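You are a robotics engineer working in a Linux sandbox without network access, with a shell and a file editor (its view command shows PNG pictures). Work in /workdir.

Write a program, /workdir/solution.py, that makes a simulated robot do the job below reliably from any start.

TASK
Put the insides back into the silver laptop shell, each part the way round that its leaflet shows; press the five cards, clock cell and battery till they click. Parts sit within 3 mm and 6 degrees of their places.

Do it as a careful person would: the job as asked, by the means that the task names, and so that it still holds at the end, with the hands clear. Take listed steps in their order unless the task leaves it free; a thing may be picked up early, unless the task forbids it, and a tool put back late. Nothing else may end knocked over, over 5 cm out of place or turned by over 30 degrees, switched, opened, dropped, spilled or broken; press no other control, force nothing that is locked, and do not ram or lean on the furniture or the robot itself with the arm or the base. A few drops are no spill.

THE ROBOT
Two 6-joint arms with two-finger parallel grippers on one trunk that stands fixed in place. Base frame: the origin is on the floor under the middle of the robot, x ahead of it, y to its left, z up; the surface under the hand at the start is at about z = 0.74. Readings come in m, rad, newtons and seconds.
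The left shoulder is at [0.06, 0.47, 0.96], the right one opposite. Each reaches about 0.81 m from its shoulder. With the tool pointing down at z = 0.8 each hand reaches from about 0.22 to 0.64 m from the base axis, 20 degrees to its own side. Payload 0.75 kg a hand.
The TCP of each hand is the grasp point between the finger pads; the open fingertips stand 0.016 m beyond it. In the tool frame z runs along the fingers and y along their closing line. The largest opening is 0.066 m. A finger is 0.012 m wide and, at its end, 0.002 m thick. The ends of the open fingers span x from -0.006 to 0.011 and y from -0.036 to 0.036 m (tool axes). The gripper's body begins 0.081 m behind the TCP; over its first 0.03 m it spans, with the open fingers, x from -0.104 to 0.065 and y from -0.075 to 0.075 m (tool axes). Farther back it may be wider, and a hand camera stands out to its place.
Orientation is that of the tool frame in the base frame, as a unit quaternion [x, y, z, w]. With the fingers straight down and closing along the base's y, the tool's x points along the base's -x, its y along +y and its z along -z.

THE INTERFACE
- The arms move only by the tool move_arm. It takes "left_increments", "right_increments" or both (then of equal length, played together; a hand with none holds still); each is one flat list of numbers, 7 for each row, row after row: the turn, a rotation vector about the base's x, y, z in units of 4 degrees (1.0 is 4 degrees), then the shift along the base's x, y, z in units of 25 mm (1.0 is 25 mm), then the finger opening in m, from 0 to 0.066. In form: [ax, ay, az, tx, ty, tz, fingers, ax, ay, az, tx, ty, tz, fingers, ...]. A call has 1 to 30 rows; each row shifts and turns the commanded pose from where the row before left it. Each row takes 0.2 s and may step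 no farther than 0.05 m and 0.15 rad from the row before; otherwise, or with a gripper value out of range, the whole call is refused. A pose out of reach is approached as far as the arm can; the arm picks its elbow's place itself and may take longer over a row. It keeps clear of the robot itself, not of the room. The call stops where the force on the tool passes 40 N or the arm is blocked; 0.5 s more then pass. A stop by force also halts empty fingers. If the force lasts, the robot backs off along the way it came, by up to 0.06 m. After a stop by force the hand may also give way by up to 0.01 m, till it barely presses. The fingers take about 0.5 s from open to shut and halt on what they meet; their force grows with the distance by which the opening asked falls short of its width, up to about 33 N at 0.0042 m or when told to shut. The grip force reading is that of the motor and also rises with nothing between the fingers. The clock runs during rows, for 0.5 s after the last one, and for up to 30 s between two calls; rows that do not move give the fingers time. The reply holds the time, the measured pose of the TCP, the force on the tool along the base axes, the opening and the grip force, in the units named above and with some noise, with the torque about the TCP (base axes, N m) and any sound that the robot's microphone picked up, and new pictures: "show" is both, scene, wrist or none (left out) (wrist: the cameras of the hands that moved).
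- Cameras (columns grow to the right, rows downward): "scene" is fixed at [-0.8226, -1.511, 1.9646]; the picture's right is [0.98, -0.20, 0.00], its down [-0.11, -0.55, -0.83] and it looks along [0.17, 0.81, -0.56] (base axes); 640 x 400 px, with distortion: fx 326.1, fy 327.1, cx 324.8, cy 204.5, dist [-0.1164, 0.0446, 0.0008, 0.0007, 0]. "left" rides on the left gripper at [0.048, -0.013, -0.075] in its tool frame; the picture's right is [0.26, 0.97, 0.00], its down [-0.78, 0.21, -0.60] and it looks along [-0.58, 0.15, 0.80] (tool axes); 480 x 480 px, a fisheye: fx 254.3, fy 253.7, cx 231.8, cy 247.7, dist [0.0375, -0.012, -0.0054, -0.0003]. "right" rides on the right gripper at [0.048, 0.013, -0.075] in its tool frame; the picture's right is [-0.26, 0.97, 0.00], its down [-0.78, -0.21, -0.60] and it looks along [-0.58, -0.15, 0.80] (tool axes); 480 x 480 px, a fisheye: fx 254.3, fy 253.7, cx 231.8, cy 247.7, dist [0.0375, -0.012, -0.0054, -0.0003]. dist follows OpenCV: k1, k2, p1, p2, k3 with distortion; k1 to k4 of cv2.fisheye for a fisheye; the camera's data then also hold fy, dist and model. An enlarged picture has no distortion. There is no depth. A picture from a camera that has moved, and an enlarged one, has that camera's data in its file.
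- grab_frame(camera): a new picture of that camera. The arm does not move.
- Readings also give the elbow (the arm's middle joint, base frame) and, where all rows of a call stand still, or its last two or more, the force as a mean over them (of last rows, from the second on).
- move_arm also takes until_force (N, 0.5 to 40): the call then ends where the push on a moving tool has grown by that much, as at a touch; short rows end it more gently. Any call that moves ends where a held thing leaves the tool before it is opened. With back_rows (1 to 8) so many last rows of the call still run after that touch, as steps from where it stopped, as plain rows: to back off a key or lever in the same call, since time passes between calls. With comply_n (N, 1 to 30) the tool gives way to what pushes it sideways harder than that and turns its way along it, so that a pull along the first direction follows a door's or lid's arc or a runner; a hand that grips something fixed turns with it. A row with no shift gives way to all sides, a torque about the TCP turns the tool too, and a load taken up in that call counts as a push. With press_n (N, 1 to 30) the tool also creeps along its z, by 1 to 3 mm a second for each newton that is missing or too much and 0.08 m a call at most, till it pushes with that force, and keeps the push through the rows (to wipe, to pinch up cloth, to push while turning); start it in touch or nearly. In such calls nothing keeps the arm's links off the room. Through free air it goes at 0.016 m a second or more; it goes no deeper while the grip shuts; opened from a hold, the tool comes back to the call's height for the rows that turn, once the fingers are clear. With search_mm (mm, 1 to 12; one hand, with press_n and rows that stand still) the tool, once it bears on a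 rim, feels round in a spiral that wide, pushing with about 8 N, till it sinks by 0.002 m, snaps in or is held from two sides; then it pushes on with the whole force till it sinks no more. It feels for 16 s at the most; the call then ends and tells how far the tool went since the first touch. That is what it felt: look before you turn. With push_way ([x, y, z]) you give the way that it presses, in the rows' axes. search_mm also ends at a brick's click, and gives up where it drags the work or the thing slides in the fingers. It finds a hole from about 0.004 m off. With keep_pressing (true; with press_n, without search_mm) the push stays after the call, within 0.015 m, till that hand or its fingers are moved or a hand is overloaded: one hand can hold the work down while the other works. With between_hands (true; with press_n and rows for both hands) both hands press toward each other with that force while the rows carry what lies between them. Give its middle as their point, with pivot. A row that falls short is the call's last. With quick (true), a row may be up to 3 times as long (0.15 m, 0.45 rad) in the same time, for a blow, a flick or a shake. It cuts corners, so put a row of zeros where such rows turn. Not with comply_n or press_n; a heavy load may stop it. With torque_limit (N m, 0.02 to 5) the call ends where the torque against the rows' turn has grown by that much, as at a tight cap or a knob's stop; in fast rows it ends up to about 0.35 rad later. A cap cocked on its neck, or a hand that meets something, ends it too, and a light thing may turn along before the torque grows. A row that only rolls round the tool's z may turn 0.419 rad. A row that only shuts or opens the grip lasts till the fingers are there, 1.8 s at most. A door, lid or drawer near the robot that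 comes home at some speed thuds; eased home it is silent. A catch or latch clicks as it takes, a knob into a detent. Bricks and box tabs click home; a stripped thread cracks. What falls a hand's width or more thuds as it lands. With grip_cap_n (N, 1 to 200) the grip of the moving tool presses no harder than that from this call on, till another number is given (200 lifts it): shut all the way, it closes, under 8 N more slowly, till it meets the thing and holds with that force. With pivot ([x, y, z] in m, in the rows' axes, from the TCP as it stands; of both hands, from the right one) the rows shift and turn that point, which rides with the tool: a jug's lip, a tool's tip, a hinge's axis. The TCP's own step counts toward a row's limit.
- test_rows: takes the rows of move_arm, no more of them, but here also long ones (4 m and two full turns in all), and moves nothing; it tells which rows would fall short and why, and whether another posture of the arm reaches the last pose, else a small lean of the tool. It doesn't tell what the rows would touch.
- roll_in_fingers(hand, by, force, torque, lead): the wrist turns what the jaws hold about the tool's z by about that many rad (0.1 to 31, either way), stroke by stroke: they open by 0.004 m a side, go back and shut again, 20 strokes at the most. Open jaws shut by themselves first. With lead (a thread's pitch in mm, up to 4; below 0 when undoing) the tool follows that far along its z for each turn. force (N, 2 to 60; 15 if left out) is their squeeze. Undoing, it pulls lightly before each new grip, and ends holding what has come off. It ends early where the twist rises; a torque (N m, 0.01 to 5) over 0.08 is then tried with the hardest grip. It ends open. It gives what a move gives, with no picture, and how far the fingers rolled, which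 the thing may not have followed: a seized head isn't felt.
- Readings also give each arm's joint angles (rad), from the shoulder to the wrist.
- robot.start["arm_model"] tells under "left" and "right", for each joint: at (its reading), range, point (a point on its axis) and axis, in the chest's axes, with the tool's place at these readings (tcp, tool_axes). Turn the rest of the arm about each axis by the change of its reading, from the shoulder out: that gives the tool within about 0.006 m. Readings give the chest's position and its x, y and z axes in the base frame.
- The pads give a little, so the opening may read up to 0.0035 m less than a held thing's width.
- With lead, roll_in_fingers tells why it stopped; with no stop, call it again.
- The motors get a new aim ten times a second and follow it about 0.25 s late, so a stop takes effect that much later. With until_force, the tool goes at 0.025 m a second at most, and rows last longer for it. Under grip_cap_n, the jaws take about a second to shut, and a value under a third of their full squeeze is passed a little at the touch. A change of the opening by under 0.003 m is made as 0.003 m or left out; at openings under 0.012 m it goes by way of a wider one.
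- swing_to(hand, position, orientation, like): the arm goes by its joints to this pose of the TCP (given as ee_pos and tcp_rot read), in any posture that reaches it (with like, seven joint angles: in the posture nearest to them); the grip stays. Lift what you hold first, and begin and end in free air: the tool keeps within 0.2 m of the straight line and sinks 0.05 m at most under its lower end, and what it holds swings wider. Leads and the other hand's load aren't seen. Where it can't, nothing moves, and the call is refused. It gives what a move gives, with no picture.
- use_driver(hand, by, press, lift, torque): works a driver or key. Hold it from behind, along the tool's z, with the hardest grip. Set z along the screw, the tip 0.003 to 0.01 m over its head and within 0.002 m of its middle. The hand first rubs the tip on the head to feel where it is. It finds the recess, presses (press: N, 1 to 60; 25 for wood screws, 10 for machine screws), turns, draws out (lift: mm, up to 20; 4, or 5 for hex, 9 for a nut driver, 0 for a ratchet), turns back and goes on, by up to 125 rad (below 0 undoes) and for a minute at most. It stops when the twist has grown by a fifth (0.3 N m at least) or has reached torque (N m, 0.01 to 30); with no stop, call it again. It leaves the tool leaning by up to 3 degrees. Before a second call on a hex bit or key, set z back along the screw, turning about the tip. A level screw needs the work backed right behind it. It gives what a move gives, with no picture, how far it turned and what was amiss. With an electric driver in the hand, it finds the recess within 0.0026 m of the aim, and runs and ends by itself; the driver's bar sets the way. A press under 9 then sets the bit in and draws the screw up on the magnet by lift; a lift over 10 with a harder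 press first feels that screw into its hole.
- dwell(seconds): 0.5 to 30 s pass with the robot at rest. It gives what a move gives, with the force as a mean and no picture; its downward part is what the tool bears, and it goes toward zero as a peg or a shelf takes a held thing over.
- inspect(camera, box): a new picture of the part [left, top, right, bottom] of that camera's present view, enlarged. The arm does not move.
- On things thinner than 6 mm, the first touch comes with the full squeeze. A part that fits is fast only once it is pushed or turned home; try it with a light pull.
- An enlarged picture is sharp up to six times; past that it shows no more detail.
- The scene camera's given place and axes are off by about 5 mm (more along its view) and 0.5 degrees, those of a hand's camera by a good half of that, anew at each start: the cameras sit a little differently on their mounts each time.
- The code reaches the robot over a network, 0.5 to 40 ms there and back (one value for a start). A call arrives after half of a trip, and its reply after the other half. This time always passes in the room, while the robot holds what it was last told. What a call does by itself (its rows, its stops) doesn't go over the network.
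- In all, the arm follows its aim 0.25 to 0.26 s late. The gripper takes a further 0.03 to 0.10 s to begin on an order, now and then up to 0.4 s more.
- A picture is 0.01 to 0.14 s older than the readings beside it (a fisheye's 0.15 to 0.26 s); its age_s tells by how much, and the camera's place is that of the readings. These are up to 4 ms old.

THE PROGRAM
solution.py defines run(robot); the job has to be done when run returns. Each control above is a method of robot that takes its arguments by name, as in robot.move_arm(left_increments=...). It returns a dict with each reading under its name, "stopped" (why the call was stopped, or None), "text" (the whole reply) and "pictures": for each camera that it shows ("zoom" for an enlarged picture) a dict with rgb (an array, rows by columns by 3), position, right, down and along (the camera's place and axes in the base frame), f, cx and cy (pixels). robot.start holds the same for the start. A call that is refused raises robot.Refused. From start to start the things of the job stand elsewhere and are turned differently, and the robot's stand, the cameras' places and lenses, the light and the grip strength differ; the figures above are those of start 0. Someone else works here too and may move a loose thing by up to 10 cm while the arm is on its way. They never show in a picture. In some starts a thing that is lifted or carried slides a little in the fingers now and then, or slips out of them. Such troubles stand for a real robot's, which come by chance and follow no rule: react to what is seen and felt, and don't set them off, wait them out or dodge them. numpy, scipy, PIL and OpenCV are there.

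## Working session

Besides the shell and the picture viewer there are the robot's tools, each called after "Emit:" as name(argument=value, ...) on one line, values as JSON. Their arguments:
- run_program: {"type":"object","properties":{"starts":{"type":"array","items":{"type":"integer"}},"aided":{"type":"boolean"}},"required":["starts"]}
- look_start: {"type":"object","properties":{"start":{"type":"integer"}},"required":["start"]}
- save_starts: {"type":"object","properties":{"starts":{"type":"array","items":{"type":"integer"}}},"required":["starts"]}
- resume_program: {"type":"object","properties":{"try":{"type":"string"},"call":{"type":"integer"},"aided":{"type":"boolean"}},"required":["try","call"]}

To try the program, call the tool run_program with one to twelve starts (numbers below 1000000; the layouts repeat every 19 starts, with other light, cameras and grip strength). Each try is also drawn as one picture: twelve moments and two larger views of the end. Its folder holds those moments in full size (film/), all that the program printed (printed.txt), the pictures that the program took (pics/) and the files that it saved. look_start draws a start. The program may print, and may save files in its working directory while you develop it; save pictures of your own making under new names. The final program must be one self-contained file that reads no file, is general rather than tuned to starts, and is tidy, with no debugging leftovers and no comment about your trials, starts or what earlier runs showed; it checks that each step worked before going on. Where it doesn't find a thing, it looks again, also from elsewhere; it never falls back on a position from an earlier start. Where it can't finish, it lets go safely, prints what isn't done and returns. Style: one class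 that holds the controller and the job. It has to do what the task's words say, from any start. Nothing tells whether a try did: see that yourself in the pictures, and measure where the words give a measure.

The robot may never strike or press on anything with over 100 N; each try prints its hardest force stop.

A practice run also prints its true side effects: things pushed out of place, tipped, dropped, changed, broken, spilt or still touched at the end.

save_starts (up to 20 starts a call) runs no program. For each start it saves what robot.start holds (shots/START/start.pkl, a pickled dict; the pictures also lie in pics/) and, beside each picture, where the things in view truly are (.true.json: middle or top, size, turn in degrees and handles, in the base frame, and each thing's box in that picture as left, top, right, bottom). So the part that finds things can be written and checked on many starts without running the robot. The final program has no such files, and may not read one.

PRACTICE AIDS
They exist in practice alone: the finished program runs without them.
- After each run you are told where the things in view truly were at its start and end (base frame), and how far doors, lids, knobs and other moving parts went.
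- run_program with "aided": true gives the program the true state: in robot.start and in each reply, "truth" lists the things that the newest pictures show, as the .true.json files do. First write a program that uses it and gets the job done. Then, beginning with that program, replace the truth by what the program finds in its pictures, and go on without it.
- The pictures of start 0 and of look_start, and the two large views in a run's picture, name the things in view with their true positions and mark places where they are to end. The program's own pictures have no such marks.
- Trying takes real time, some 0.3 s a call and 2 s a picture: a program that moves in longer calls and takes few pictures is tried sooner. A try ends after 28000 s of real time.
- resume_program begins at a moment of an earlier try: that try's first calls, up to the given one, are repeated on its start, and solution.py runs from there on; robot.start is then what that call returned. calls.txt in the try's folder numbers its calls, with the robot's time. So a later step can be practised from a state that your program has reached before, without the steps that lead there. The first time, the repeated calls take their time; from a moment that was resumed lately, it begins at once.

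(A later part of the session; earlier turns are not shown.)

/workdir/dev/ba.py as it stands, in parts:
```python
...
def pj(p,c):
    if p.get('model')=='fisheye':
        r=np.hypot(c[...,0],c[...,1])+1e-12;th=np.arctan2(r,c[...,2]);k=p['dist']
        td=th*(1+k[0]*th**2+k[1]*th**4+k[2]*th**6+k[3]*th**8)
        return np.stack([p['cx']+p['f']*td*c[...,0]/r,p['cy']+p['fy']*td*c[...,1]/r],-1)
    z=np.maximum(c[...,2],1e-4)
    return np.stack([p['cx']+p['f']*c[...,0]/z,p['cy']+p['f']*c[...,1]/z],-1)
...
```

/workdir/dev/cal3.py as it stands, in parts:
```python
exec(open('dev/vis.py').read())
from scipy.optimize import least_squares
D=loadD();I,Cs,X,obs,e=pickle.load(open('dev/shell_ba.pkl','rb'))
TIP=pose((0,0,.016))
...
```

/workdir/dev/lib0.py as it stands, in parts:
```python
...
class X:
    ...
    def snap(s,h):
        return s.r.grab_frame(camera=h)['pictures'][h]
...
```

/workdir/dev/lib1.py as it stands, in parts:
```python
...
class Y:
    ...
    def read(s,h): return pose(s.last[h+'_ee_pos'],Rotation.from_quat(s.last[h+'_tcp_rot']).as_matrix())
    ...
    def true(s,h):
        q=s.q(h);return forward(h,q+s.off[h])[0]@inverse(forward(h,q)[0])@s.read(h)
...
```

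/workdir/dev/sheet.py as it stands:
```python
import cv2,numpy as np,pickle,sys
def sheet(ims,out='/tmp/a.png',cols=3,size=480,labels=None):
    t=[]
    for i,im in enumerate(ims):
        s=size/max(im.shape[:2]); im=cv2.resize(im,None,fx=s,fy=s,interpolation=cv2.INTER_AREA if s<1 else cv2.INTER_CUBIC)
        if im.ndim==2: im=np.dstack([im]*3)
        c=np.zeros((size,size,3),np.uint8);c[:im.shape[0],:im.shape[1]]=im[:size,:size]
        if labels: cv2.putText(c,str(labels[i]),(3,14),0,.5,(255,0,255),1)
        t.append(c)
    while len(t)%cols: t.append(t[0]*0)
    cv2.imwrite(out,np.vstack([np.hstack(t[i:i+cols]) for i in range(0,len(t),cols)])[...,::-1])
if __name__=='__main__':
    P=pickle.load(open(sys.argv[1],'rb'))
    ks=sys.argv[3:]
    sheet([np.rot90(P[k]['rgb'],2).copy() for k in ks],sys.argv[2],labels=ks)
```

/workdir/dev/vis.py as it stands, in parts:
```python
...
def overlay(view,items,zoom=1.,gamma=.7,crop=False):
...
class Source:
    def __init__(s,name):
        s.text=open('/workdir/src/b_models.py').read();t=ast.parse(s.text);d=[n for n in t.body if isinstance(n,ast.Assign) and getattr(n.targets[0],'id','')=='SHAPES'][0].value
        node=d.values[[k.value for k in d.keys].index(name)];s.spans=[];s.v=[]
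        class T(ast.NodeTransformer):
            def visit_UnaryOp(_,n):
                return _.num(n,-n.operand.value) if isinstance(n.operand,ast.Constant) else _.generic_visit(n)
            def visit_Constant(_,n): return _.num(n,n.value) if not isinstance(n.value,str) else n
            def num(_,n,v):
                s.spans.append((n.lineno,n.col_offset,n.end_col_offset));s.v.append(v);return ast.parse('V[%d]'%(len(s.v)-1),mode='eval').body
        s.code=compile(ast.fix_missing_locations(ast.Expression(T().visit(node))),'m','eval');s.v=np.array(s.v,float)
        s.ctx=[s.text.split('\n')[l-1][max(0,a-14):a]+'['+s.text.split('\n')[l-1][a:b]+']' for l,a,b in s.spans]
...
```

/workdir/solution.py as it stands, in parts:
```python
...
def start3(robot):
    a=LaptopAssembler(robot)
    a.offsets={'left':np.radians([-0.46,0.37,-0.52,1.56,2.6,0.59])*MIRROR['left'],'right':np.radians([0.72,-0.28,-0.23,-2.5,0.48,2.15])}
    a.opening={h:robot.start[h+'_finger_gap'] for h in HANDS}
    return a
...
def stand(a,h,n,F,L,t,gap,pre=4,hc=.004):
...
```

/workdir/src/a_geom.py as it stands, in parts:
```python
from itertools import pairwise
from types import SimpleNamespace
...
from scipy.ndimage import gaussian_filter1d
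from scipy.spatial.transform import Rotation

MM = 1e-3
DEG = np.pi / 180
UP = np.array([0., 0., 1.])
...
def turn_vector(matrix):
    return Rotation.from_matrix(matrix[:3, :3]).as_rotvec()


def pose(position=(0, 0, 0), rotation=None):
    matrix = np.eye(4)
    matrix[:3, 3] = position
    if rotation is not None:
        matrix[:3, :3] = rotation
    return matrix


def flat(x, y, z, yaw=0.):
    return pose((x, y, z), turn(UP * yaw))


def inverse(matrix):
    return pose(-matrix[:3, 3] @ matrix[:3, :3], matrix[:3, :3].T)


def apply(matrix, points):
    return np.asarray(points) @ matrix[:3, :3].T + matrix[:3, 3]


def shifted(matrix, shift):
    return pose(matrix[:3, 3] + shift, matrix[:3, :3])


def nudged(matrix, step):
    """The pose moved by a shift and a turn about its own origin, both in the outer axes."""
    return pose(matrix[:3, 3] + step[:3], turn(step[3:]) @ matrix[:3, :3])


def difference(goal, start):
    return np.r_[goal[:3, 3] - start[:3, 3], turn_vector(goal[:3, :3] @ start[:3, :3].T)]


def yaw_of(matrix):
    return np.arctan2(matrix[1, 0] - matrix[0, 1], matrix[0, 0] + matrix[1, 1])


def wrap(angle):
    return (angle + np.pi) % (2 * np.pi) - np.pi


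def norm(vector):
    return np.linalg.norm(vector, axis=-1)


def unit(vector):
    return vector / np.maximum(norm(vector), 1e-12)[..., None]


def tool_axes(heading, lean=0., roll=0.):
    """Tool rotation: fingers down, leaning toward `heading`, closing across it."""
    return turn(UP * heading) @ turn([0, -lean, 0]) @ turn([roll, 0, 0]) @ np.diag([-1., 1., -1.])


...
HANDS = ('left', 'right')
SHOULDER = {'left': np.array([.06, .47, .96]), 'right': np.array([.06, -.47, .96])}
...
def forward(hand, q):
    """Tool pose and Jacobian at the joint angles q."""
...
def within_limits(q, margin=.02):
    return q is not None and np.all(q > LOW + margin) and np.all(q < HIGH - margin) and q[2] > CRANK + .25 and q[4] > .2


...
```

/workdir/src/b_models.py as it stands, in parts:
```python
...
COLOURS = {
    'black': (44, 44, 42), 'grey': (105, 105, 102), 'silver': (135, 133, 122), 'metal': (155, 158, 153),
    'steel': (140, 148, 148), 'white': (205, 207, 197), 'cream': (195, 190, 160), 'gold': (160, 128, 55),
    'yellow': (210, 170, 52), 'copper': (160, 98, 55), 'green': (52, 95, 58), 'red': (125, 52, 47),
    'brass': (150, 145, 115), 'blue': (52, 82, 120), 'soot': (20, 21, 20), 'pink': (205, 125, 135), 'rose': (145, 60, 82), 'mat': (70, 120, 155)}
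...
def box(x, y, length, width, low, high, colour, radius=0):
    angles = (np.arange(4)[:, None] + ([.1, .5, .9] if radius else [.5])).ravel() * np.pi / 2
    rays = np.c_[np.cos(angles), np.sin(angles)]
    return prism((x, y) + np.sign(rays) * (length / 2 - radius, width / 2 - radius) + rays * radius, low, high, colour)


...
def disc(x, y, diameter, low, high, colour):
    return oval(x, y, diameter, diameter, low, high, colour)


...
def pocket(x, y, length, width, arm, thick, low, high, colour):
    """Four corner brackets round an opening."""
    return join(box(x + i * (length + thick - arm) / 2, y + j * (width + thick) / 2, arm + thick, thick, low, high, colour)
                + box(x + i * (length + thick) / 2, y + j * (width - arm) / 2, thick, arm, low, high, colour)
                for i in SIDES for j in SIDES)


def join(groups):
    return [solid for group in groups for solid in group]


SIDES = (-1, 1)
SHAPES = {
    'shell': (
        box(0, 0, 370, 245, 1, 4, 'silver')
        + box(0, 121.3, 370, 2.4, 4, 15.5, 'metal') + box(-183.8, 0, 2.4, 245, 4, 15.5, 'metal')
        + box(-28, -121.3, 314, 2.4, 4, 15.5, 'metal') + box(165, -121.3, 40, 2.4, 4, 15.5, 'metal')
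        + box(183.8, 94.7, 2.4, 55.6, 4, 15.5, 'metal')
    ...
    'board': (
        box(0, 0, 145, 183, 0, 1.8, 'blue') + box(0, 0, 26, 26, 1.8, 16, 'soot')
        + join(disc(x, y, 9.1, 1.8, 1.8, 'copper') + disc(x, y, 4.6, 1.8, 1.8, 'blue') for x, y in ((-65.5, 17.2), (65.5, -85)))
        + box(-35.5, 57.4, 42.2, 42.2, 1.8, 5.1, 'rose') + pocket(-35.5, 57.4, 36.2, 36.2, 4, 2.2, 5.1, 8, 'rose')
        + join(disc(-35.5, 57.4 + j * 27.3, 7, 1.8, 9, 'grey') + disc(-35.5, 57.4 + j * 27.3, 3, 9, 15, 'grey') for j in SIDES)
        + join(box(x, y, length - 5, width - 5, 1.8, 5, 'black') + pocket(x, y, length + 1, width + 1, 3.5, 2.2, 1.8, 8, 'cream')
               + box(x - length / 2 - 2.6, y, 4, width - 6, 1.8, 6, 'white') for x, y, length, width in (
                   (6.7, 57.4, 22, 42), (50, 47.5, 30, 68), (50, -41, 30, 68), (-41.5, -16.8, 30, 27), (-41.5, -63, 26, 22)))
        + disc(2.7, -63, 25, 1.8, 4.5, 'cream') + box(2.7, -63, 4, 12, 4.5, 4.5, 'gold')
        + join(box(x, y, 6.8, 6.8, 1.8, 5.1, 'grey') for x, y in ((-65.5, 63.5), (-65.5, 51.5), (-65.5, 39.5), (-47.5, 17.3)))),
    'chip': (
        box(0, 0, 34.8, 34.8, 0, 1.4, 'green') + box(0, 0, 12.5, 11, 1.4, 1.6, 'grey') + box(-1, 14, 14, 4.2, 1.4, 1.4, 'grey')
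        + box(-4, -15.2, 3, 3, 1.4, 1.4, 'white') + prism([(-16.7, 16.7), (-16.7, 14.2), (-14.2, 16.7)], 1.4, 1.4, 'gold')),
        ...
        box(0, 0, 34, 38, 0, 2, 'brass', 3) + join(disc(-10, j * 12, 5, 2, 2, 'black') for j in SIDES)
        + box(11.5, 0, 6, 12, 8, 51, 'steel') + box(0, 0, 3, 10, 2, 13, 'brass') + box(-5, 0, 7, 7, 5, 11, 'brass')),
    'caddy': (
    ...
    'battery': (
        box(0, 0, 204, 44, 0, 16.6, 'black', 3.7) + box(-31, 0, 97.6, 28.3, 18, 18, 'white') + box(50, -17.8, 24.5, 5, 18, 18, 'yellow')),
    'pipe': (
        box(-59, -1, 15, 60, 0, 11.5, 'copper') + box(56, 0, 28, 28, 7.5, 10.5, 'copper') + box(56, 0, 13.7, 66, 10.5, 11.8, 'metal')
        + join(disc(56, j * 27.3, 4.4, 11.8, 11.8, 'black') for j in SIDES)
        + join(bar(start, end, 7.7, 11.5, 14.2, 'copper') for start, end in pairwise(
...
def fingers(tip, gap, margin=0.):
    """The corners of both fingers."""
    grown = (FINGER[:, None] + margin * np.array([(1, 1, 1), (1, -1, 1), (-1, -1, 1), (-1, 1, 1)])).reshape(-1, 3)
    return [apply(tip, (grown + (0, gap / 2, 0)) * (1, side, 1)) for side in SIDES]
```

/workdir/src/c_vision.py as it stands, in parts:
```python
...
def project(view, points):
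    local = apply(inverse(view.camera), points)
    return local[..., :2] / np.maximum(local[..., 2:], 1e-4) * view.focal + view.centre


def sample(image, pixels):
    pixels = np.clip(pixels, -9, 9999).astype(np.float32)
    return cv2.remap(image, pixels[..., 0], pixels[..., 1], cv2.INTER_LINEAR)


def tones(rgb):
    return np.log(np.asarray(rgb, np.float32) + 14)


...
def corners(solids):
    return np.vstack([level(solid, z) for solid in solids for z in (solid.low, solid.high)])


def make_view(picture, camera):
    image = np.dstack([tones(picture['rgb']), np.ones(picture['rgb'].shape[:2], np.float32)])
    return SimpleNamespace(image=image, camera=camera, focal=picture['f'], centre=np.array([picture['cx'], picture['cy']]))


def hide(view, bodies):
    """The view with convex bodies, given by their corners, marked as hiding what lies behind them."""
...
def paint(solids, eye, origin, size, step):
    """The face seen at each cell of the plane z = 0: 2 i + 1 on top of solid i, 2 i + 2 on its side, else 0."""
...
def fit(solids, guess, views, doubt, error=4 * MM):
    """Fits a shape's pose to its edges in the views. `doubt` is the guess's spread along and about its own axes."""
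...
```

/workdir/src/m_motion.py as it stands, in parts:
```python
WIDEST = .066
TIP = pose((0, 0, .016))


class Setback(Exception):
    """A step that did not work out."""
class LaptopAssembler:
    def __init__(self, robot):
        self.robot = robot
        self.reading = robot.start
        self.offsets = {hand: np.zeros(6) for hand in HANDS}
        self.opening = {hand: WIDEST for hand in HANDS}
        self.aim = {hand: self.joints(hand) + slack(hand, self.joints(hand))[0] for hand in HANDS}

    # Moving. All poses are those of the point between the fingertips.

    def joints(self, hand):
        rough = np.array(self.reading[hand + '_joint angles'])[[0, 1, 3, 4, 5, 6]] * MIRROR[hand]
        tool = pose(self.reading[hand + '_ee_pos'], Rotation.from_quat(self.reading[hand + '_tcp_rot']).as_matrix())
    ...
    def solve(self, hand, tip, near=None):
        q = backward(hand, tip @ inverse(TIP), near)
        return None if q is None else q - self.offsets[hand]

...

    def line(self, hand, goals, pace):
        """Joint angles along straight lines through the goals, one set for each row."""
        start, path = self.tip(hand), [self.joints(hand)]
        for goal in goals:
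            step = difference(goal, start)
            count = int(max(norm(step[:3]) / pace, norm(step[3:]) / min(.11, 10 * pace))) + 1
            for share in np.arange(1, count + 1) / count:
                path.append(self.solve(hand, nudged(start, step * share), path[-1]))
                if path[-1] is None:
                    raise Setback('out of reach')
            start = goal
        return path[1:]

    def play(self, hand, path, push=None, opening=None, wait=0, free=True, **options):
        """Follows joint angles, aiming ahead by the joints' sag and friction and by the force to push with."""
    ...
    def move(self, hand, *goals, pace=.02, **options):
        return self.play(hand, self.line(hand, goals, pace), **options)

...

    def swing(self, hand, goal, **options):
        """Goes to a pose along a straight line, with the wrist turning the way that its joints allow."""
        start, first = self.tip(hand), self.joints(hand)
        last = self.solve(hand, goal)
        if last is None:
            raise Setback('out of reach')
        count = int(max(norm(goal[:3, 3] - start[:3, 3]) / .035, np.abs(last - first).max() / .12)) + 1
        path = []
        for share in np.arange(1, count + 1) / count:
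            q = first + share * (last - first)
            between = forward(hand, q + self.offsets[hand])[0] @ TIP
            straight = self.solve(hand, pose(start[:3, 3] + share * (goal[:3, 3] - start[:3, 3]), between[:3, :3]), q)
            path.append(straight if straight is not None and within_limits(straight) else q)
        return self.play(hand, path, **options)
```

View /tmp/b.png

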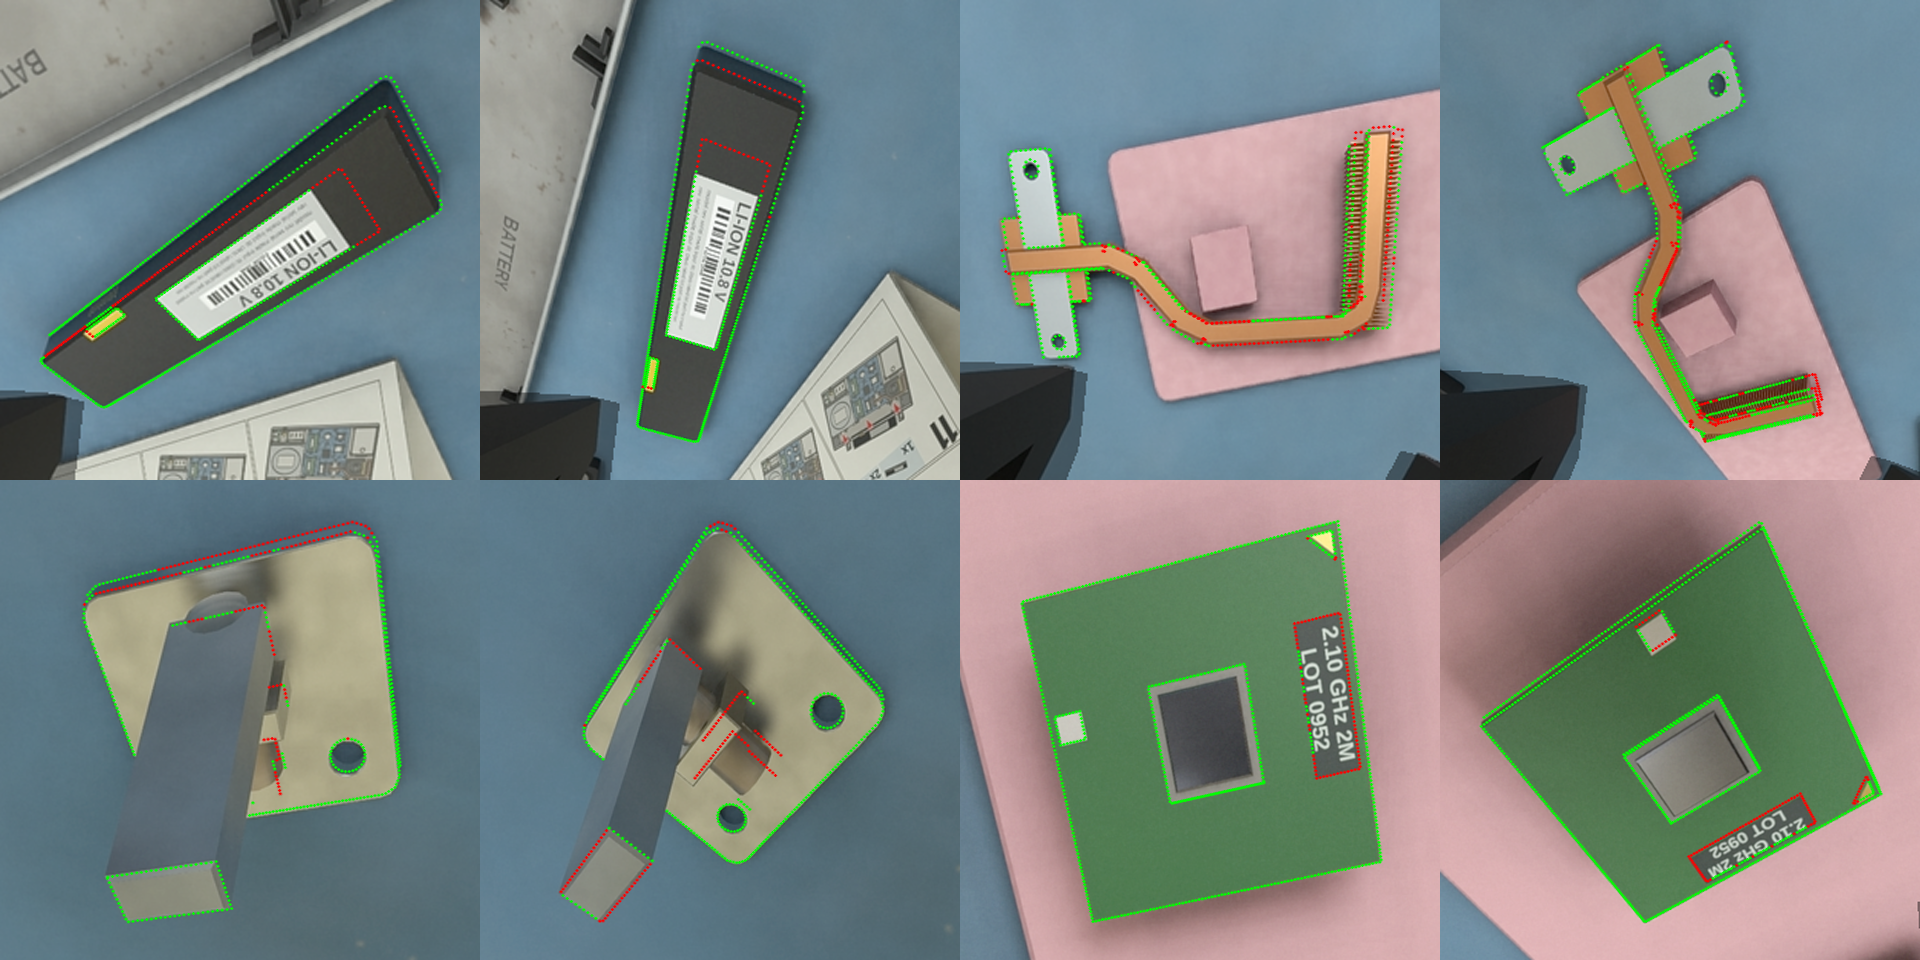

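```bash
cd /workdir; python3 - <<'E'
s=open('src/b_models.py').read()
s=s.replace("box(-31, 0, 97.6, 28.3, 18, 18, 'white') + box(50, -17.8, 24.5, 5, 18, 18, 'yellow')","box(-22, 0, 80, 28.3, 18, 18, 'white') + box(51, -17.8, 26, 5, 18, 18, 'yellow')")
s=s.replace(" + box(0, 0, 3, 10, 2, 13, 'brass') + box(-5, 0, 7, 7, 5, 11, 'brass')),","),")
s=s.replace("box(-1, 14, 14, 4.2, 1.4, 1.4, 'grey')","box(-1, 14, 16, 5, 1.4, 1.4, 'black')")
s=s.replace("box(0, 0, 145, 183, 0, 1.8, 'blue')","box(0, -.1, 145, 183, 0, 1.8, 'blue')")
s=s.replace("36.2, 36.2, 4, 2.2, 5.1, 8, 'rose')","36.2, 36.2, 5.2, 2.2, 5.1, 7.2, 'rose')")
s=s.replace("disc(-35.5, 57.4 + j * 27.3, 7, 1.8, 9, 'grey') + disc(-35.5, 57.4 + j * 27.3, 3, 9, 15, 'grey')","disc(-35.5, 57.4 + j * 27, 8, 1.8, 8.2, 'grey') + disc(-35.5, 57.4 + j * 27, 2.8, 8.2, 15, 'grey')")
s=s.replace("box(x, y, length - 5, width - 5, 1.8, 5, 'black') + pocket(x, y, length + 1, width + 1, 3.5, 2.2, 1.8, 8, 'cream')","box(x, y, length - 5, width - 5, 1.8, 5.1, 'black') + pocket(x, y, length + .8, width + .8, 3.9, 2.3, 1.8, 7.9, 'cream')")
s=s.replace("box(x - length / 2 - 2.6, y, 4, width - 6, 1.8, 6, 'white')","box(x - length / 2 - 2.6, y, 4.4, width - 9, 1.8, 5.6, 'white')")
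s=s.replace("(50, 47.5, 30, 68), (50, -41, 30, 68)","(49.8, 47.5, 30, 68), (49.8, -40.8, 30, 68)")
s=s.replace("+ disc(2.7, -63, 25, 1.8, 4.5, 'cream') + box(2.7, -63, 4, 12, 4.5, 4.5, 'gold')","+ disc(2.7, -63, 25.3, 1.8, 4.5, 'cream') + box(2.7, -63, 3.8, 11.8, 4.5, 4.5, 'gold')\n        + join(disc(2.7 + i * 8.3, -63 + j * 8.3, 2.4, 4.5, 7.5, 'cream') for i in SIDES for j in SIDES)")
s=s.replace("disc(56, j * 27.3, 4.4","disc(56, j * 27, 4.4")
open('src/b_models.py','w').write(s)
E
cat >> src/c_vision.py <<'E'


SHINY = ('silver', 'metal', 'steel', 'brass', 'white', 'cream')


def survey(view, centre, half, step):
    """The view on a level square round a point: how much each cell is like each colour, the light taken from the mat."""
    line = np.arange(-half, half, step)
    image = cv2.GaussianBlur(view.image, (0, 0), max(.3, .4 * step * view.focal / norm(view.camera[:3, 3] - centre)))
    image = sample(image, project(view, centre + np.dstack([*np.meshgrid(line, line), np.zeros((len(line), len(line)))])))
    seen = image[..., 3] > .99
    red, green, blue = np.moveaxis(image[..., :3], 2, 0)
    mat = seen & (blue - red > .25) & (green - red > .12) & (green > 3.9)
    light = np.median(image[mat][:, :3], 0) - tones(COLOURS['mat']) if mat.sum() > 300 else 0
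    axes = np.float32([[1 / 3, 1, 0], [1 / 3, -1, -1], [1 / 3, 0, 1]])
    features = (image[..., :3] - light) @ axes
    likeness = {}
    for name, colour in COLOURS.items():
        apart = (features - tones(colour) @ axes) / np.float32([.45 if name in SHINY else .35, .12, .15])
        likeness[name] = seen / (1 + np.square(apart).sum(2) / 4) ** 2
    return SimpleNamespace(likeness=likeness, origin=centre - (half, half, 0), step=step)


@cache
def stencils(kind, step):
    """For each turn of a shape and each of its colours: plus where the colour should be, minus round about."""
    solids = SHAPES[kind]
    radius = norm(corners(solids)[:, :2]).max()
    cells = 2 * int(radius / step + 2.5) + 1
    middle = (4 * cells - 1) / 2
    faces = paint(solids, UP * 99, np.full(2, -middle * step / 4), np.full(2, cells * step), step / 4)[:4 * cells, :4 * cells]
    names = np.array([''] + [solid.colour for solid in solids for _ in SIDES])[faces]
    around = cv2.dilate(np.uint8(faces > 0), np.ones((13, 13))) > 0
    areas = {name: names == name for name in set(names.flat) - {''} if (names == name).sum() > 20}
    total = sum(area.sum() ** .3 for area in areas.values())
    weights = np.dstack([(area / area.sum() - (around & ~area) / (around & ~area).sum()) * area.sum() ** .3 / total
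                         for area in areas.values()]).astype(np.float32) * 16
    yaws = np.linspace(0, 360, 4 * int(radius / step * .7 + 1), endpoint=False) if kind != 'cell' else [0.]
    turned = [cv2.warpAffine(weights, cv2.getRotationMatrix2D((middle, middle), -yaw, 1), weights.shape[:2]) for yaw in yaws]
    return list(areas), np.radians(yaws), [cv2.resize(stencil, (cells, cells), interpolation=cv2.INTER_AREA) for stencil in turned]


def search(kind, plan, count=2):
    """The places in a survey that look most like a kind of thing, as (score, x, y, yaw)."""
    radius = norm(corners(SHAPES[kind])[:, :2]).max()
    shrink = max(1, int(np.sqrt(radius * .7 * MM) / 1.6 / plan.step + .5))
    step = plan.step * shrink
    names, yaws, turned = stencils(kind, round(step, 5))
    layers = np.dstack([plan.likeness[name] for name in names])
    size, rim = len(layers) // shrink, len(turned[0]) // 2
    layers = cv2.resize(layers[:size * shrink, :size * shrink], (size, size), interpolation=cv2.INTER_AREA).reshape(size, size, -1)
    layers = np.pad(layers, ((rim, rim), (rim, rim), (0, 0)))
    scores = np.array([sum(cv2.matchTemplate(layers[..., k], stencil.reshape(len(stencil), len(stencil), -1)[..., k], cv2.TM_CCORR)
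                           for k in range(len(names))) for stencil in turned])
    best, found = scores.max(0), []
    for _ in range(count):
        row, column = np.unravel_index(best.argmax(), best.shape)
        found.append((best[row, column], *(plan.origin[:2] + np.array([column, row]) * step + (step - plan.step) / 2),
                      yaws[scores[:, row, column].argmax()]))
        cv2.circle(best, (int(column), int(row)), int(radius / step * .7), -1, -1)
    return found
E
sed -i 's/^from itertools import pairwise/from functools import cache\nfrom itertools import pairwise/' src/a_geom.py
cat > dev/s19.py <<'E'
exec(open('dev/vis.py').read())
from ba import pj
import json
def pin(p,P,f=300):
    C=pose(p['position'],np.array([p['right'],p['down'],p['along']]).T);z=unit(P-C[:3,3]);x=unit(np.cross(C[:3,1],z));R=np.c_[x,np.cross(z,x),z]
    g=np.dstack([*np.meshgrid((np.arange(480)-239.5)/f,(np.arange(480)-239.5)/f),np.ones((480,480))])@R.T@C[:3,:3];uv=pj(p,g).astype(np.float32)
    v=make_view(dict(rgb=cv2.remap(p['rgb'],uv[...,0],uv[...,1],cv2.INTER_CUBIC),f=f,cx=239.5,cy=239.5),pose(C[:3,3],R));v.image[...,3]=(norm(uv-[p['cx'],p['cy']])<262)&(uv>0).all(-1)&(uv<479).all(-1);return v
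ims=[]
for i in range(19):
    s=pickle.load(open('shots/%d/start.pkl'%i,'rb'));t=json.load(open('shots/%d/pics/000_scene.true.json'%i))['things'][0];print(i,end=' ')
    for h in HANDS:
        tip=pose(s[h+'_ee_pos'],Rotation.from_quat(s[h+'_tcp_rot']).as_matrix())@pose((0,0,.016));P=np.array([.39,.04,.745])
        v=hide(pin(s['pictures'][h],P),fingers(tip,.066,.004));t0=time.time();pl=survey(v,P,.33,.003);r=search('shell',pl,1)[0];t1=time.time()
        out=[fit(SHAPES['shell'],flat(r[1],r[2],.74,r[3]+k),[v],[.02,.02,.02,.06,.06,.08],.025) for k in(0,np.pi)];f=max(out,key=lambda f:f.quality)
        print('| %.2f d %3.0f %3.0f yaw %4.0f q %.2f %.2f n %d yaw %4.0f t %.1f %.1f'%(r[0],(r[1]-t['centre'][0])*1e3,(r[2]-t['centre'][1])*1e3,wrap(r[3]-t['yaw']*DEG)/DEG,out[0].quality,out[1].quality,f.count,wrap(yaw_of(f.pose)-t['yaw']*DEG)/DEG,t1-t0,time.time()-t1),end=' ')
        if h=='left' and i<12: ims.append(overlay(v,[(SHAPES['shell'],f.pose)]))
    print()
sheet(ims,cols=4,size=400)
E
python3 dev/s19.py
```

```text
0 | 0.10 d  -8   8 yaw   -6 q 0.88 0.23 n 489 yaw   -3 t 0.1 0.2 | 0.10 d  -8 -28 yaw   -1 q 0.91 0.25 n 408 yaw   -2 t 0.0 0.2 
1 | 0.10 d   1   3 yaw    1 q 0.95 0.31 n 446 yaw    1 t 0.0 0.2 | 0.05 d -170  21 yaw  -59 q 0.11 0.05 n 42 yaw  -60 t 0.1 0.2 
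2 | 0.10 d  -7  -2 yaw    2 q 0.95 0.23 n 469 yaw    1 t 0.0 0.2 | 0.10 d   2  -2 yaw   -3 q 0.93 0.27 n 419 yaw   -3 t 0.0 0.2 
3 | 0.11 d   6  -9 yaw   -2 q 0.91 0.20 n 468 yaw   -1 t 0.0 0.2 | 0.07 d -12   9 yaw    3 q 0.95 0.19 n 265 yaw    1 t 0.0 0.2 
4 | 0.10 d -12 -16 yaw    1 q 0.95 0.19 n 478 yaw    3 t 0.0 0.2 | 0.07 d  15  -7 yaw    1 q 0.93 0.35 n 438 yaw    1 t 0.1 0.2 
5 | 0.10 d  -7  -7 yaw    2 q 0.92 0.24 n 469 yaw   -0 t 0.0 0.2 | 0.07 d  -7  11 yaw    2 q 0.89 0.35 n 378 yaw    4 t 0.0 0.2 
6 | 0.10 d  -3  11 yaw   -2 q 0.95 0.26 n 500 yaw   -3 t 0.0 0.2 | 0.09 d  -3  11 yaw    3 q 0.88 0.22 n 258 yaw    1 t 0.0 0.2 
7 | 0.09 d   4 -12 yaw    0 q 0.90 0.26 n 452 yaw    2 t 0.0 0.2 | 0.08 d  22 -21 yaw    0 q 0.90 0.30 n 441 yaw   -2 t 0.0 0.2 
8 | 0.10 d  -5 -19 yaw    3 q 0.89 0.26 n 439 yaw    2 t 0.0 0.2 | 0.03 d  22  17 yaw   -2 q 0.92 0.26 n 134 yaw   -3 t 0.0 0.2 
9 | 0.10 d  -7  15 yaw    4 q 0.95 0.11 n 476 yaw    3 t 0.0 0.2 | 0.07 d   2 -12 yaw   -1 q 0.90 0.34 n 418 yaw   -3 t 0.0 0.2 
10 | 0.12 d   1   9 yaw    0 q 0.94 0.14 n 484 yaw    0 t 0.0 0.2 | 0.10 d  10  -0 yaw    0 q 0.81 0.21 n 386 yaw   -0 t 0.0 0.2 
11 | 0.10 d   5  -2 yaw   -3 q 0.92 0.23 n 418 yaw   -0 t 0.1 0.2 | 0.08 d   5 -38 yaw    2 q 0.87 0.28 n 351 yaw   -1 t 0.0 0.2 
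12 | 0.11 d -14  -8 yaw    2 q 0.92 0.20 n 468 yaw    1 t 0.0 0.2 | 0.10 d  -5   1 yaw    2 q 0.90 0.18 n 364 yaw    2 t 0.1 0.2 
13 | 0.10 d   4   6 yaw   -2 q 0.93 0.21 n 381 yaw   -3 t 0.0 0.2 | 0.10 d  13  -3 yaw   -2 q 0.89 0.21 n 283 yaw   -2 t 0.0 0.2 
14 | 0.09 d   9  15 yaw    0 q 0.95 0.32 n 465 yaw    1 t 0.0 0.2 | 0.08 d   9 -12 yaw    0 q 0.90 0.31 n 359 yaw   -1 t 0.0 0.2 
15 | 0.05 d  -1   3 yaw    3 q 0.97 0.22 n 282 yaw    2 t 0.0 0.2 | 0.09 d -28  21 yaw    3 q 0.95 0.32 n 390 yaw    2 t 0.0 0.2 
16 | 0.08 d  -6 -13 yaw    4 q 0.92 0.13 n 363 yaw    2 t 0.0 0.2 | 0.08 d  12   5 yaw   -1 q 0.82 0.28 n 312 yaw   -0 t 0.0 0.2 
17 | 0.12 d   4  -0 yaw   -1 q 0.93 0.12 n 542 yaw   -2 t 0.0 0.2 | 0.10 d -14   9 yaw    4 q 0.95 0.23 n 412 yaw    2 t 0.0 0.2 
18 | 0.09 d  13  -9 yaw   -1 q 0.93 0.30 n 468 yaw   -1 t 0.0 0.2 | 0.07 d  22 -27 yaw   -1 q 0.90 0.28 n 338 yaw   -0 t 0.0 0.2 
```

```bash
cd /workdir; python3 - <<'E'
s=open('src/m_motion.py').read()
s=s.replace('''        self.offsets = {hand: np.zeros(6) for hand in HANDS}
''','''        self.offsets = {hand: np.zeros(6) for hand in HANDS}
        self.mount = {hand: np.eye(4) for hand in HANDS}
        self.lens = {hand: inverse(forward(hand, self.joints(hand))[0] @ TIP) @ camera_pose(robot.start['pictures'][hand])
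                     for hand in HANDS}
        self.table = TABLE
        self.shell = None
        self.blur = {hand: 5 * MM for hand in HANDS}
''')
s=s.replace('''TIP = pose((0, 0, .016))
''','''TABLE = .74
TIP = pose((0, 0, .016))
BODY = MM * np.array([(x, y, z) for x in (-104, -20, 65) for y in (-75, 0, 75) for z in (-97, -127)])
PARKED = {hand: pose((.3, SHOULDER[hand][1], .93), tool_axes(0)) for hand in HANDS}
''')
open('src/m_motion.py','w').write(s)
s=open('src/c_vision.py').read()
s=s.replace('''def make_view(''','''def camera_pose(picture):
    return pose(picture['position'], np.transpose([picture['right'], picture['down'], picture['along']]))


def make_view(''')
open('src/c_vision.py','w').write(s)
s=open('src/a_geom.py').read()
s=s.replace("from scipy.spatial","from scipy.optimize import least_squares\nfrom scipy.spatial")
open('src/a_geom.py','w').write(s)
E
cat > src/n_look.py <<'E'

    def allowed(self, hand, tip, margin=.02):
        """Whether the arm reaches a pose with its gripper clear of the table and of the robot's own stand."""
        body = apply(tip, BODY)
        return (body[:, 2].min() > self.table + .028 and tip[0, 3] > .19 and np.all((body[:, 0] > .16) | (body[:, 2] > .93))
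                and within_limits(self.solve(hand, tip), margin))

    def raised(self, hand, tip, height):
        """A pose over the given one, at that height at least, and drawn in as far as the arm's reach needs."""
        inward = unit((SHOULDER[hand] - tip[:3, 3]) * (1, 1, 0))
        for back in np.arange(0, .1, .005):
            goal = shifted(tip, UP * max(0, height - tip[2, 3]) + inward * back)
            if within_limits(self.solve(hand, goal), 0):
                return goal
        return tip

    def travel(self, hand, goal, height=.085, **options):
        """Takes a hand to a pose, above everything on the table and with the other hand out of the way."""
        other = HANDS[hand == 'left']
        if norm(self.tip(other)[:2, 3] - goal[:2, 3]) < .33 and norm(self.tip(other)[:3, 3] - PARKED[other][:3, 3]) > .05:
            self.travel(other, PARKED[other])
        start = self.tip(hand)
        step = difference(goal, start)
        if norm(step[:2]) < .012 and norm(step[3:]) < .15:
            return self.move(hand, goal, **options)
        first, last = (self.raised(hand, tip, self.table + height) for tip in (start, goal))
        path = self.line(hand, [first], .02) if first[2, 3] > start[2, 3] else []
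        path += self.arc(hand, first, last, path[-1] if path else self.joints(hand))
        path += self.line(hand, [goal], .02, last, path[-1]) if last[2, 3] > goal[2, 3] else []
        return self.play(hand, path, **options)

    # Looking.

    def snapshot(self, hand, point, size):
        """An enlarged view round a point from where the hand is now."""
        lens, tip = self.robot.start['pictures'][hand], self.tip(hand)
        ray = apply(inverse(tip @ self.mount[hand] @ self.lens[hand]), point)
        half = np.clip(lens['f'] * np.arctan(size / 2 / norm(ray)), 45, 200)
        middle = (lens['cx'], lens['cy']) + unit(ray[:2]) * lens['f'] * np.arctan2(norm(ray[:2]), ray[2])
        middle = np.clip(middle, half, 480 - half)
        picture = self.robot.inspect(camera=hand, box=[int(edge) for edge in (*(middle - half), *(middle + half))])['pictures']['zoom']
        joints = self.joints(hand)
        given = inverse(forward(hand, joints)[0] @ TIP) @ camera_pose(picture)
        view = make_view(picture, tip @ self.mount[hand] @ given)
        view.hand, view.joints, view.given = hand, joints, given
        return hide(view, fingers(tip, self.reading[hand + '_finger_gap'], self.blur[hand]))

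    def look(self, point, size, hands=HANDS, distance=.12, wish=None, tilt=.15):
        """Moves a hand's camera over a point and takes a view. `wish` is a heading, from straight out, and a lean."""
        options = []
        for hand in hands:
            outward = np.arctan2(*(point - SHOULDER[hand])[1::-1])
            wished = tool_axes(outward + wish[0] * DEG, wish[1] * DEG) if wish else None
            for heading in outward + np.radians([0, 35, -35, 70, -70, 105, -105, 140, -140]):
                for lean in np.radians([-20, -8, 5, 18, 30, 42]):
                    axes = tool_axes(heading, lean)
                    ray = axes @ (-np.sin(tilt), 0, np.cos(tilt))
                    tip = point - axes @ self.lens[hand][:3, 3] - ray * max(distance, size * .9)
                    tip = pose(tip + ray / ray[2] * max(0, self.table + .058 - tip[2]), axes)
                    if self.allowed(hand, tip, .05):
                        travel = norm(self.solve(hand, tip) - self.joints(hand))
                        options.append((norm(turn_vector(axes @ wished.T)) if wish else np.arccos(-ray[2]) + .1 * travel, hand, tip))
        if not options:
            raise Setback('no place to look from')
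        _, hand, tip = min(options, key=lambda option: option[0])
        self.travel(hand, tip, wait=1, opening=WIDEST)
        return self.snapshot(hand, point, size)

    def find_shell(self, hand):
        """A first view of the whole shell, and the shell's pose in it."""
        for x, y in ((.39, .04), (.45, -.1), (.45, .18), (.3, 0)):
            point = np.array([x, y, self.table + .006])
            view = self.look(point, .5, [hand], tilt=0, distance=.4) if False else self.look(point, .42, [hand], tilt=.1)
            fits = [fit(SHAPES['shell'], flat(x, y, self.table, yaw + half), [view], [.02] * 3 + [.06] * 3, .025)
                    for _, x, y, yaw in search('shell', survey(view, point, .33, .003), 3) for half in (0, np.pi)]
            best = max(fits, key=lambda found: found.quality * found.count)
            if best.quality > .65 and best.count > 120:
                return view, best
        raise Setback('the shell was not found')

    def calibrate(self):
        """Finds the shell, the joints' offsets and the cameras' mounts from views of the shell in many postures."""
        sightings, errors = [], np.zeros(30)
        for hand in HANDS:
            sightings.append(self.find_shell(hand))
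            origin = self.shell if self.shell is not None else flat(*sightings[0][1].pose[:2, 3], TABLE, yaw_of(sightings[0][1].pose))
            errors = self.adjust(sightings, errors * (np.arange(30) < 24), origin)
            marks = apply(self.shell, LANDMARKS)
            marks = marks[np.argsort(norm(marks - SHOULDER[hand]))]
            for mark, wish in zip(marks[[1, 0, 2, 3, 0, 1, 0, 4, 2]], POSTURES):
                view = self.look(mark, .16, [hand], wish=wish)
                found = fit(SHAPES['shell'], self.shell, [view], [.005] * 3 + [.02] * 3, 3 * self.blur[hand])
                if found.quality > .65 and found.count > 80:
                    sightings.append((view, found))
                    errors = self.adjust(sightings, errors, origin)
                    self.blur[hand] = max(1.5 * MM, .75 * self.blur[hand])
            if self.blur[hand] > 1.5 * MM:
                raise Setback('the %s arm could not be calibrated' % hand)

    def adjust(self, sightings, errors, origin):
        """Solves for both arms' joint offsets and camera mounts and for the shell's shift from `origin`."""
        measured = []
        for view, found in sightings:
            camera = inverse(found.pose) @ view.camera
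            focus = pose(camera[:3, 3] - camera[:3, 2] * camera[2, 3] / camera[2, 2])
            lever = np.eye(6)
            lever[:3, 3:] = np.cross(focus[:3, 3], np.eye(3))
            spread = lever @ np.linalg.inv(found.information + np.eye(6)) @ lever.T + np.diag([.3 * MM] * 3 + [.0015] * 3) ** 2
            measured.append((view, inverse(camera) @ focus, inverse(focus), np.linalg.inv(np.linalg.cholesky(spread))))

        def unpack(values, hand):
            first, place = 12 * HANDS.index(hand), pose(self.lens[hand][:3, 3])
            return values[first:first + 6], nudged(place, values[first + 6:first + 12]) @ inverse(place)

        def misses(values):
            arms, shell = {hand: unpack(values, hand) for hand in HANDS}, inverse(nudged(origin, values[24:]))
            return np.concatenate([values / ERROR_SPREAD] + [
                weight @ difference(back @ shell @ forward(view.hand, view.joints + arms[view.hand][0])[0] @ TIP
                                    @ arms[view.hand][1] @ view.given @ focus, np.eye(4))
                for view, focus, back, weight in measured])

        errors = least_squares(misses, errors, loss='soft_l1', f_scale=2, x_scale=.001, ftol=1e-4).x
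        for hand in HANDS:
            self.offsets[hand], self.mount[hand] = unpack(errors, hand)
        self.shell = nudged(origin, errors[24:])
        self.table = self.shell[2, 3]
        return errors
E
python3 - <<'E'
s=open('/workdir/src/n_look.py').read()
s=s.replace("self.look(point, .5, [hand], tilt=0, distance=.4) if False else ","")
open('/workdir/src/n_look.py','w').write(s)
s=open('/workdir/src/m_motion.py').read()
s=s.replace('''PARKED =''','''LANDMARKS = MM * np.array([(-115, 80, 8), (110, 85, 8), (-115, -25, 8), (135, -90, 8), (55, -80, 8), (45, 45, 8), (-80, -95, 8)])
POSTURES = (0, 5), (0, -20), (0, 42), (70, 18), (140, -8), (-70, 30), (-140, -8), (0, 30), (35, 42)
ERROR_SPREAD = np.r_[np.tile([.02, .01, .01, .04, .04, .04, .003, .003, .003, .006, .006, .006], 2), .1, .1, .001, .0002, .0002, .2]
PARKED =''')
a=s.index("    def swing(")
s=s[:a]+'''    def arc(self, hand, start, goal, first):
        """Joint angles along a straight line, with the wrist turning the way that its joints allow."""
        last = self.solve(hand, goal)
        if last is None:
            raise Setback('out of reach')
        count = int(max(norm(goal[:3, 3] - start[:3, 3]) / .035, np.abs(last - first).max() / .12)) + 1
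        path = []
        for share in np.arange(1, count + 1) / count:
            q = first + share * (last - first)
            between = forward(hand, q + self.offsets[hand])[0] @ TIP
            straight = self.solve(hand, pose(start[:3, 3] + share * (goal[:3, 3] - start[:3, 3]), between[:3, :3]), q)
            path.append(straight if within_limits(straight) else q)
        return path
'''
s=s.replace('''    def line(self, hand, goals, pace):
        """Joint angles along straight lines through the goals, one set for each row."""
        start, path = self.tip(hand), [self.joints(hand)]
''','''    def line(self, hand, goals, pace, start=None, near=None):
        """Joint angles along straight lines through the goals, one set for each row."""
        start, path = (self.tip(hand), [self.joints(hand)]) if start is None else (start, [near])
''')
open('/workdir/src/m_motion.py','w').write(s)
E
cat > dev/t13.py <<'E'

import pickle,time
np.set_printoptions(precision=2,suppress=True,linewidth=200)
def pack(v):
    d=dict(vars(v));d['image']=(np.clip(np.exp(v.image[...,:3])-14+.5,0,255).astype(np.uint8),v.image[...,3]>.5);return d
def run(robot):
    a=LaptopAssembler(robot);V=[];snap=a.snapshot;T={}
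    def s2(h,p,s):
        v=snap(h,p,s);V.append(dict(pack(v),point=p,size=s));return v
    a.snapshot=s2;t=time.process_time();adj=a.adjust;E=[]
    def adj2(s,e,o):
        e=adj(s,e,o);E.append((len(s),'%.2f/%d'%(s[-1][1].quality,s[-1][1].count),e));return e
    a.adjust=adj2
    try: a.calibrate()
    except Setback as e: print(e)
    print([e[1] for e in E]);e=E[-1][2];print(np.degrees(e[:6]),e[6:12]*1e3,np.degrees(e[12:18]),e[18:24]*1e3,a.shell[:3,3],yaw_of(a.shell)/DEG,time.process_time()-t)
    n=len(V)
    for h in HANDS[::-1]:
        sg=1 if h=='left' else -1
        for x,y in((.28,.15),(.5,.15),(.69,.15),(.69,.37),(.5,.37),(.28,.37),(.28,.59),(.5,.59),(.69,.59)):
            try: a.look(np.array([x,y*sg,a.table+.008]),.3,[h],distance=.3,tilt=0)
            except Setback as e: print(x,y,e)
    pickle.dump((V,n,a.shell,robot.grab_frame(camera='scene')['truth']),open('V.pkl','wb'))
E
cat > dev/mk.sh <<'E'
cd /workdir; cat src/[a-z]_*.py "$@" > solution.py; python3 -m py_compile solution.py && wc -l solution.py
E
bash dev/mk.sh dev/t13.py
```

```text
766 solution.py
```

Emit:
run_program(starts=[3], aided=true)

```text
start 3: the program ran to its end; ended at 153 s after 81 calls; force stops 0; side effects: none; picture: runs/031_start3/film.png
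truly, at the start (base frame, m): silver laptop shell middle [0.363, 0.001, 0.749], turned -93.0 degrees; blue main board middle [0.299, 0.289, 0.748], turned -90.0 degrees; black blower middle [0.259, 0.488, 0.745], turned -36.0 degrees; disk caddy middle [0.384, 0.432, 0.745], turned -99.0 degrees; slim disc drive middle [0.294, -0.334, 0.747], turned -104.0 degrees; card reader middle [0.273, -0.478, 0.744], turned 129.0 degrees; small port board middle [0.638, -0.456, 0.744], turned 59.0 degrees; yellow charging jack middle [0.307, -0.228, 0.747], turned -102.0 degrees; small speaker middle [0.654, 0.263, 0.746], turned 102.0 degrees; left lid hinge middle [0.563, 0.481, 0.766], turned 0.0 degrees; small speaker middle [0.535, -0.172, 0.746], turned -170.0 degrees; right lid hinge middle [0.688, 0.348, 0.766], turned -163.0 degrees; copper heat pipe middle [0.489, 0.28, 0.746], turned -97.0 degrees; dual core chip middle [0.531, -0.464, 0.755], turned -2.0 degrees; long battery block middle [0.558, 0.025, 0.749], turned -79.0 degrees; memory card middle [0.538, -0.268, 0.754], turned -92.0 degrees
truly, at the end (base frame, m): silver laptop shell middle [0.363, 0.001, 0.749], turned -93.0 degrees; blue main board middle [0.299, 0.289, 0.748], turned -90.0 degrees; black blower middle [0.259, 0.488, 0.745], turned -36.0 degrees; disk caddy middle [0.384, 0.432, 0.745], turned -99.0 degrees; slim disc drive middle [0.294, -0.334, 0.747], turned -104.0 degrees; card reader middle [0.273, -0.478, 0.744], turned 129.0 degrees; small port board middle [0.638, -0.456, 0.744], turned 59.0 degrees; yellow charging jack middle [0.307, -0.228, 0.747], turned -102.0 degrees; small speaker middle [0.654, 0.263, 0.746], turned 102.0 degrees; left lid hinge middle [0.563, 0.481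, 0.766], turned 0.0 degrees; small speaker middle [0.535, -0.172, 0.746], turned -170.0 degrees; right lid hinge middle [0.688, 0.348, 0.766], turned -163.0 degrees; copper heat pipe middle [0.489, 0.28, 0.746], turned -97.0 degrees; dual core chip middle [0.531, -0.464, 0.755], turned -2.0 degrees; long battery block middle [0.558, 0.025, 0.749], turned -79.0 degrees; memory card middle [0.538, -0.268, 0.754], turned -92.0 degrees
['0.92/536', '0.91/244', '0.86/202', '0.86/294', '0.85/333', '0.92/159', '0.84/275', '0.86/220', '0.80/368', '0.77/360', '0.94/519', '0.94/255', '0.92/260', '0.83/389', '0.85/272', '0.85/285', '0.88/350', '0.90/273', '0.86/323', '0.76/485']
[ 0.9  -0.09 -0.07 -1.33  2.5  -0.68] [-2.6  -4.28  0.44 -2.41  1.65  0.54] [ 1.41  0.3  -0.54 -2.59  0.53  2.29] [-0.56 -0.1  -1.18  3.81  8.56  0.8 ] [0.36 0.   0.74] -92.51820274137577 7.810667067999999
```

```bash
cd /workdir; ls -la runs/031_start3 | head; wc -l src/*.py; cat > dev/v1.py <<'E'
exec(open('dev/vis.py').read())
def loadV(r):
    V,n,shell,truth=pickle.load(open(r+'/V.pkl','rb'));out=[]
    for d in V:
        rgb,m=d['image'];out.append(SimpleNamespace(**{**d,'image':np.dstack([tones(rgb),m.astype(np.float32)])}))
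    return out,n,shell,truth
if __name__=='__main__':
    V,n,shell,truth=loadV(sys.argv[1])
    sheet([overlay(v,[]) for v in V[n:]],cols=6,size=300)
E
python3 dev/v1.py runs/031_start3
```

```text
total 35480
drwxr-xr-x  4 agent agent     4096 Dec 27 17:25 .
drwxr-xr-x 36 agent agent     4096 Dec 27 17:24 ..
-rw-r--r--  1 agent agent 35047812 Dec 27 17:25 V.pkl
-rw-r--r--  1 agent agent     1528 Jan  1  1970 calls.txt
drwxr-xr-x  2 agent agent     4096 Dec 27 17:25 film
-rw-r--r--  1 agent agent  1211765 Jan  1  1970 film.png
drwxr-xr-x  2 agent agent     4096 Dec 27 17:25 pics
-rw-r--r--  1 agent agent      447 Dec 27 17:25 printed.txt
-rw-r--r--  1 agent agent    41708 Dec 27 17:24 solution.py
  134 src/a_geom.py
  126 src/b_models.py
  236 src/c_vision.py
  120 src/m_motion.py
  127 src/n_look.py
  743 total
```

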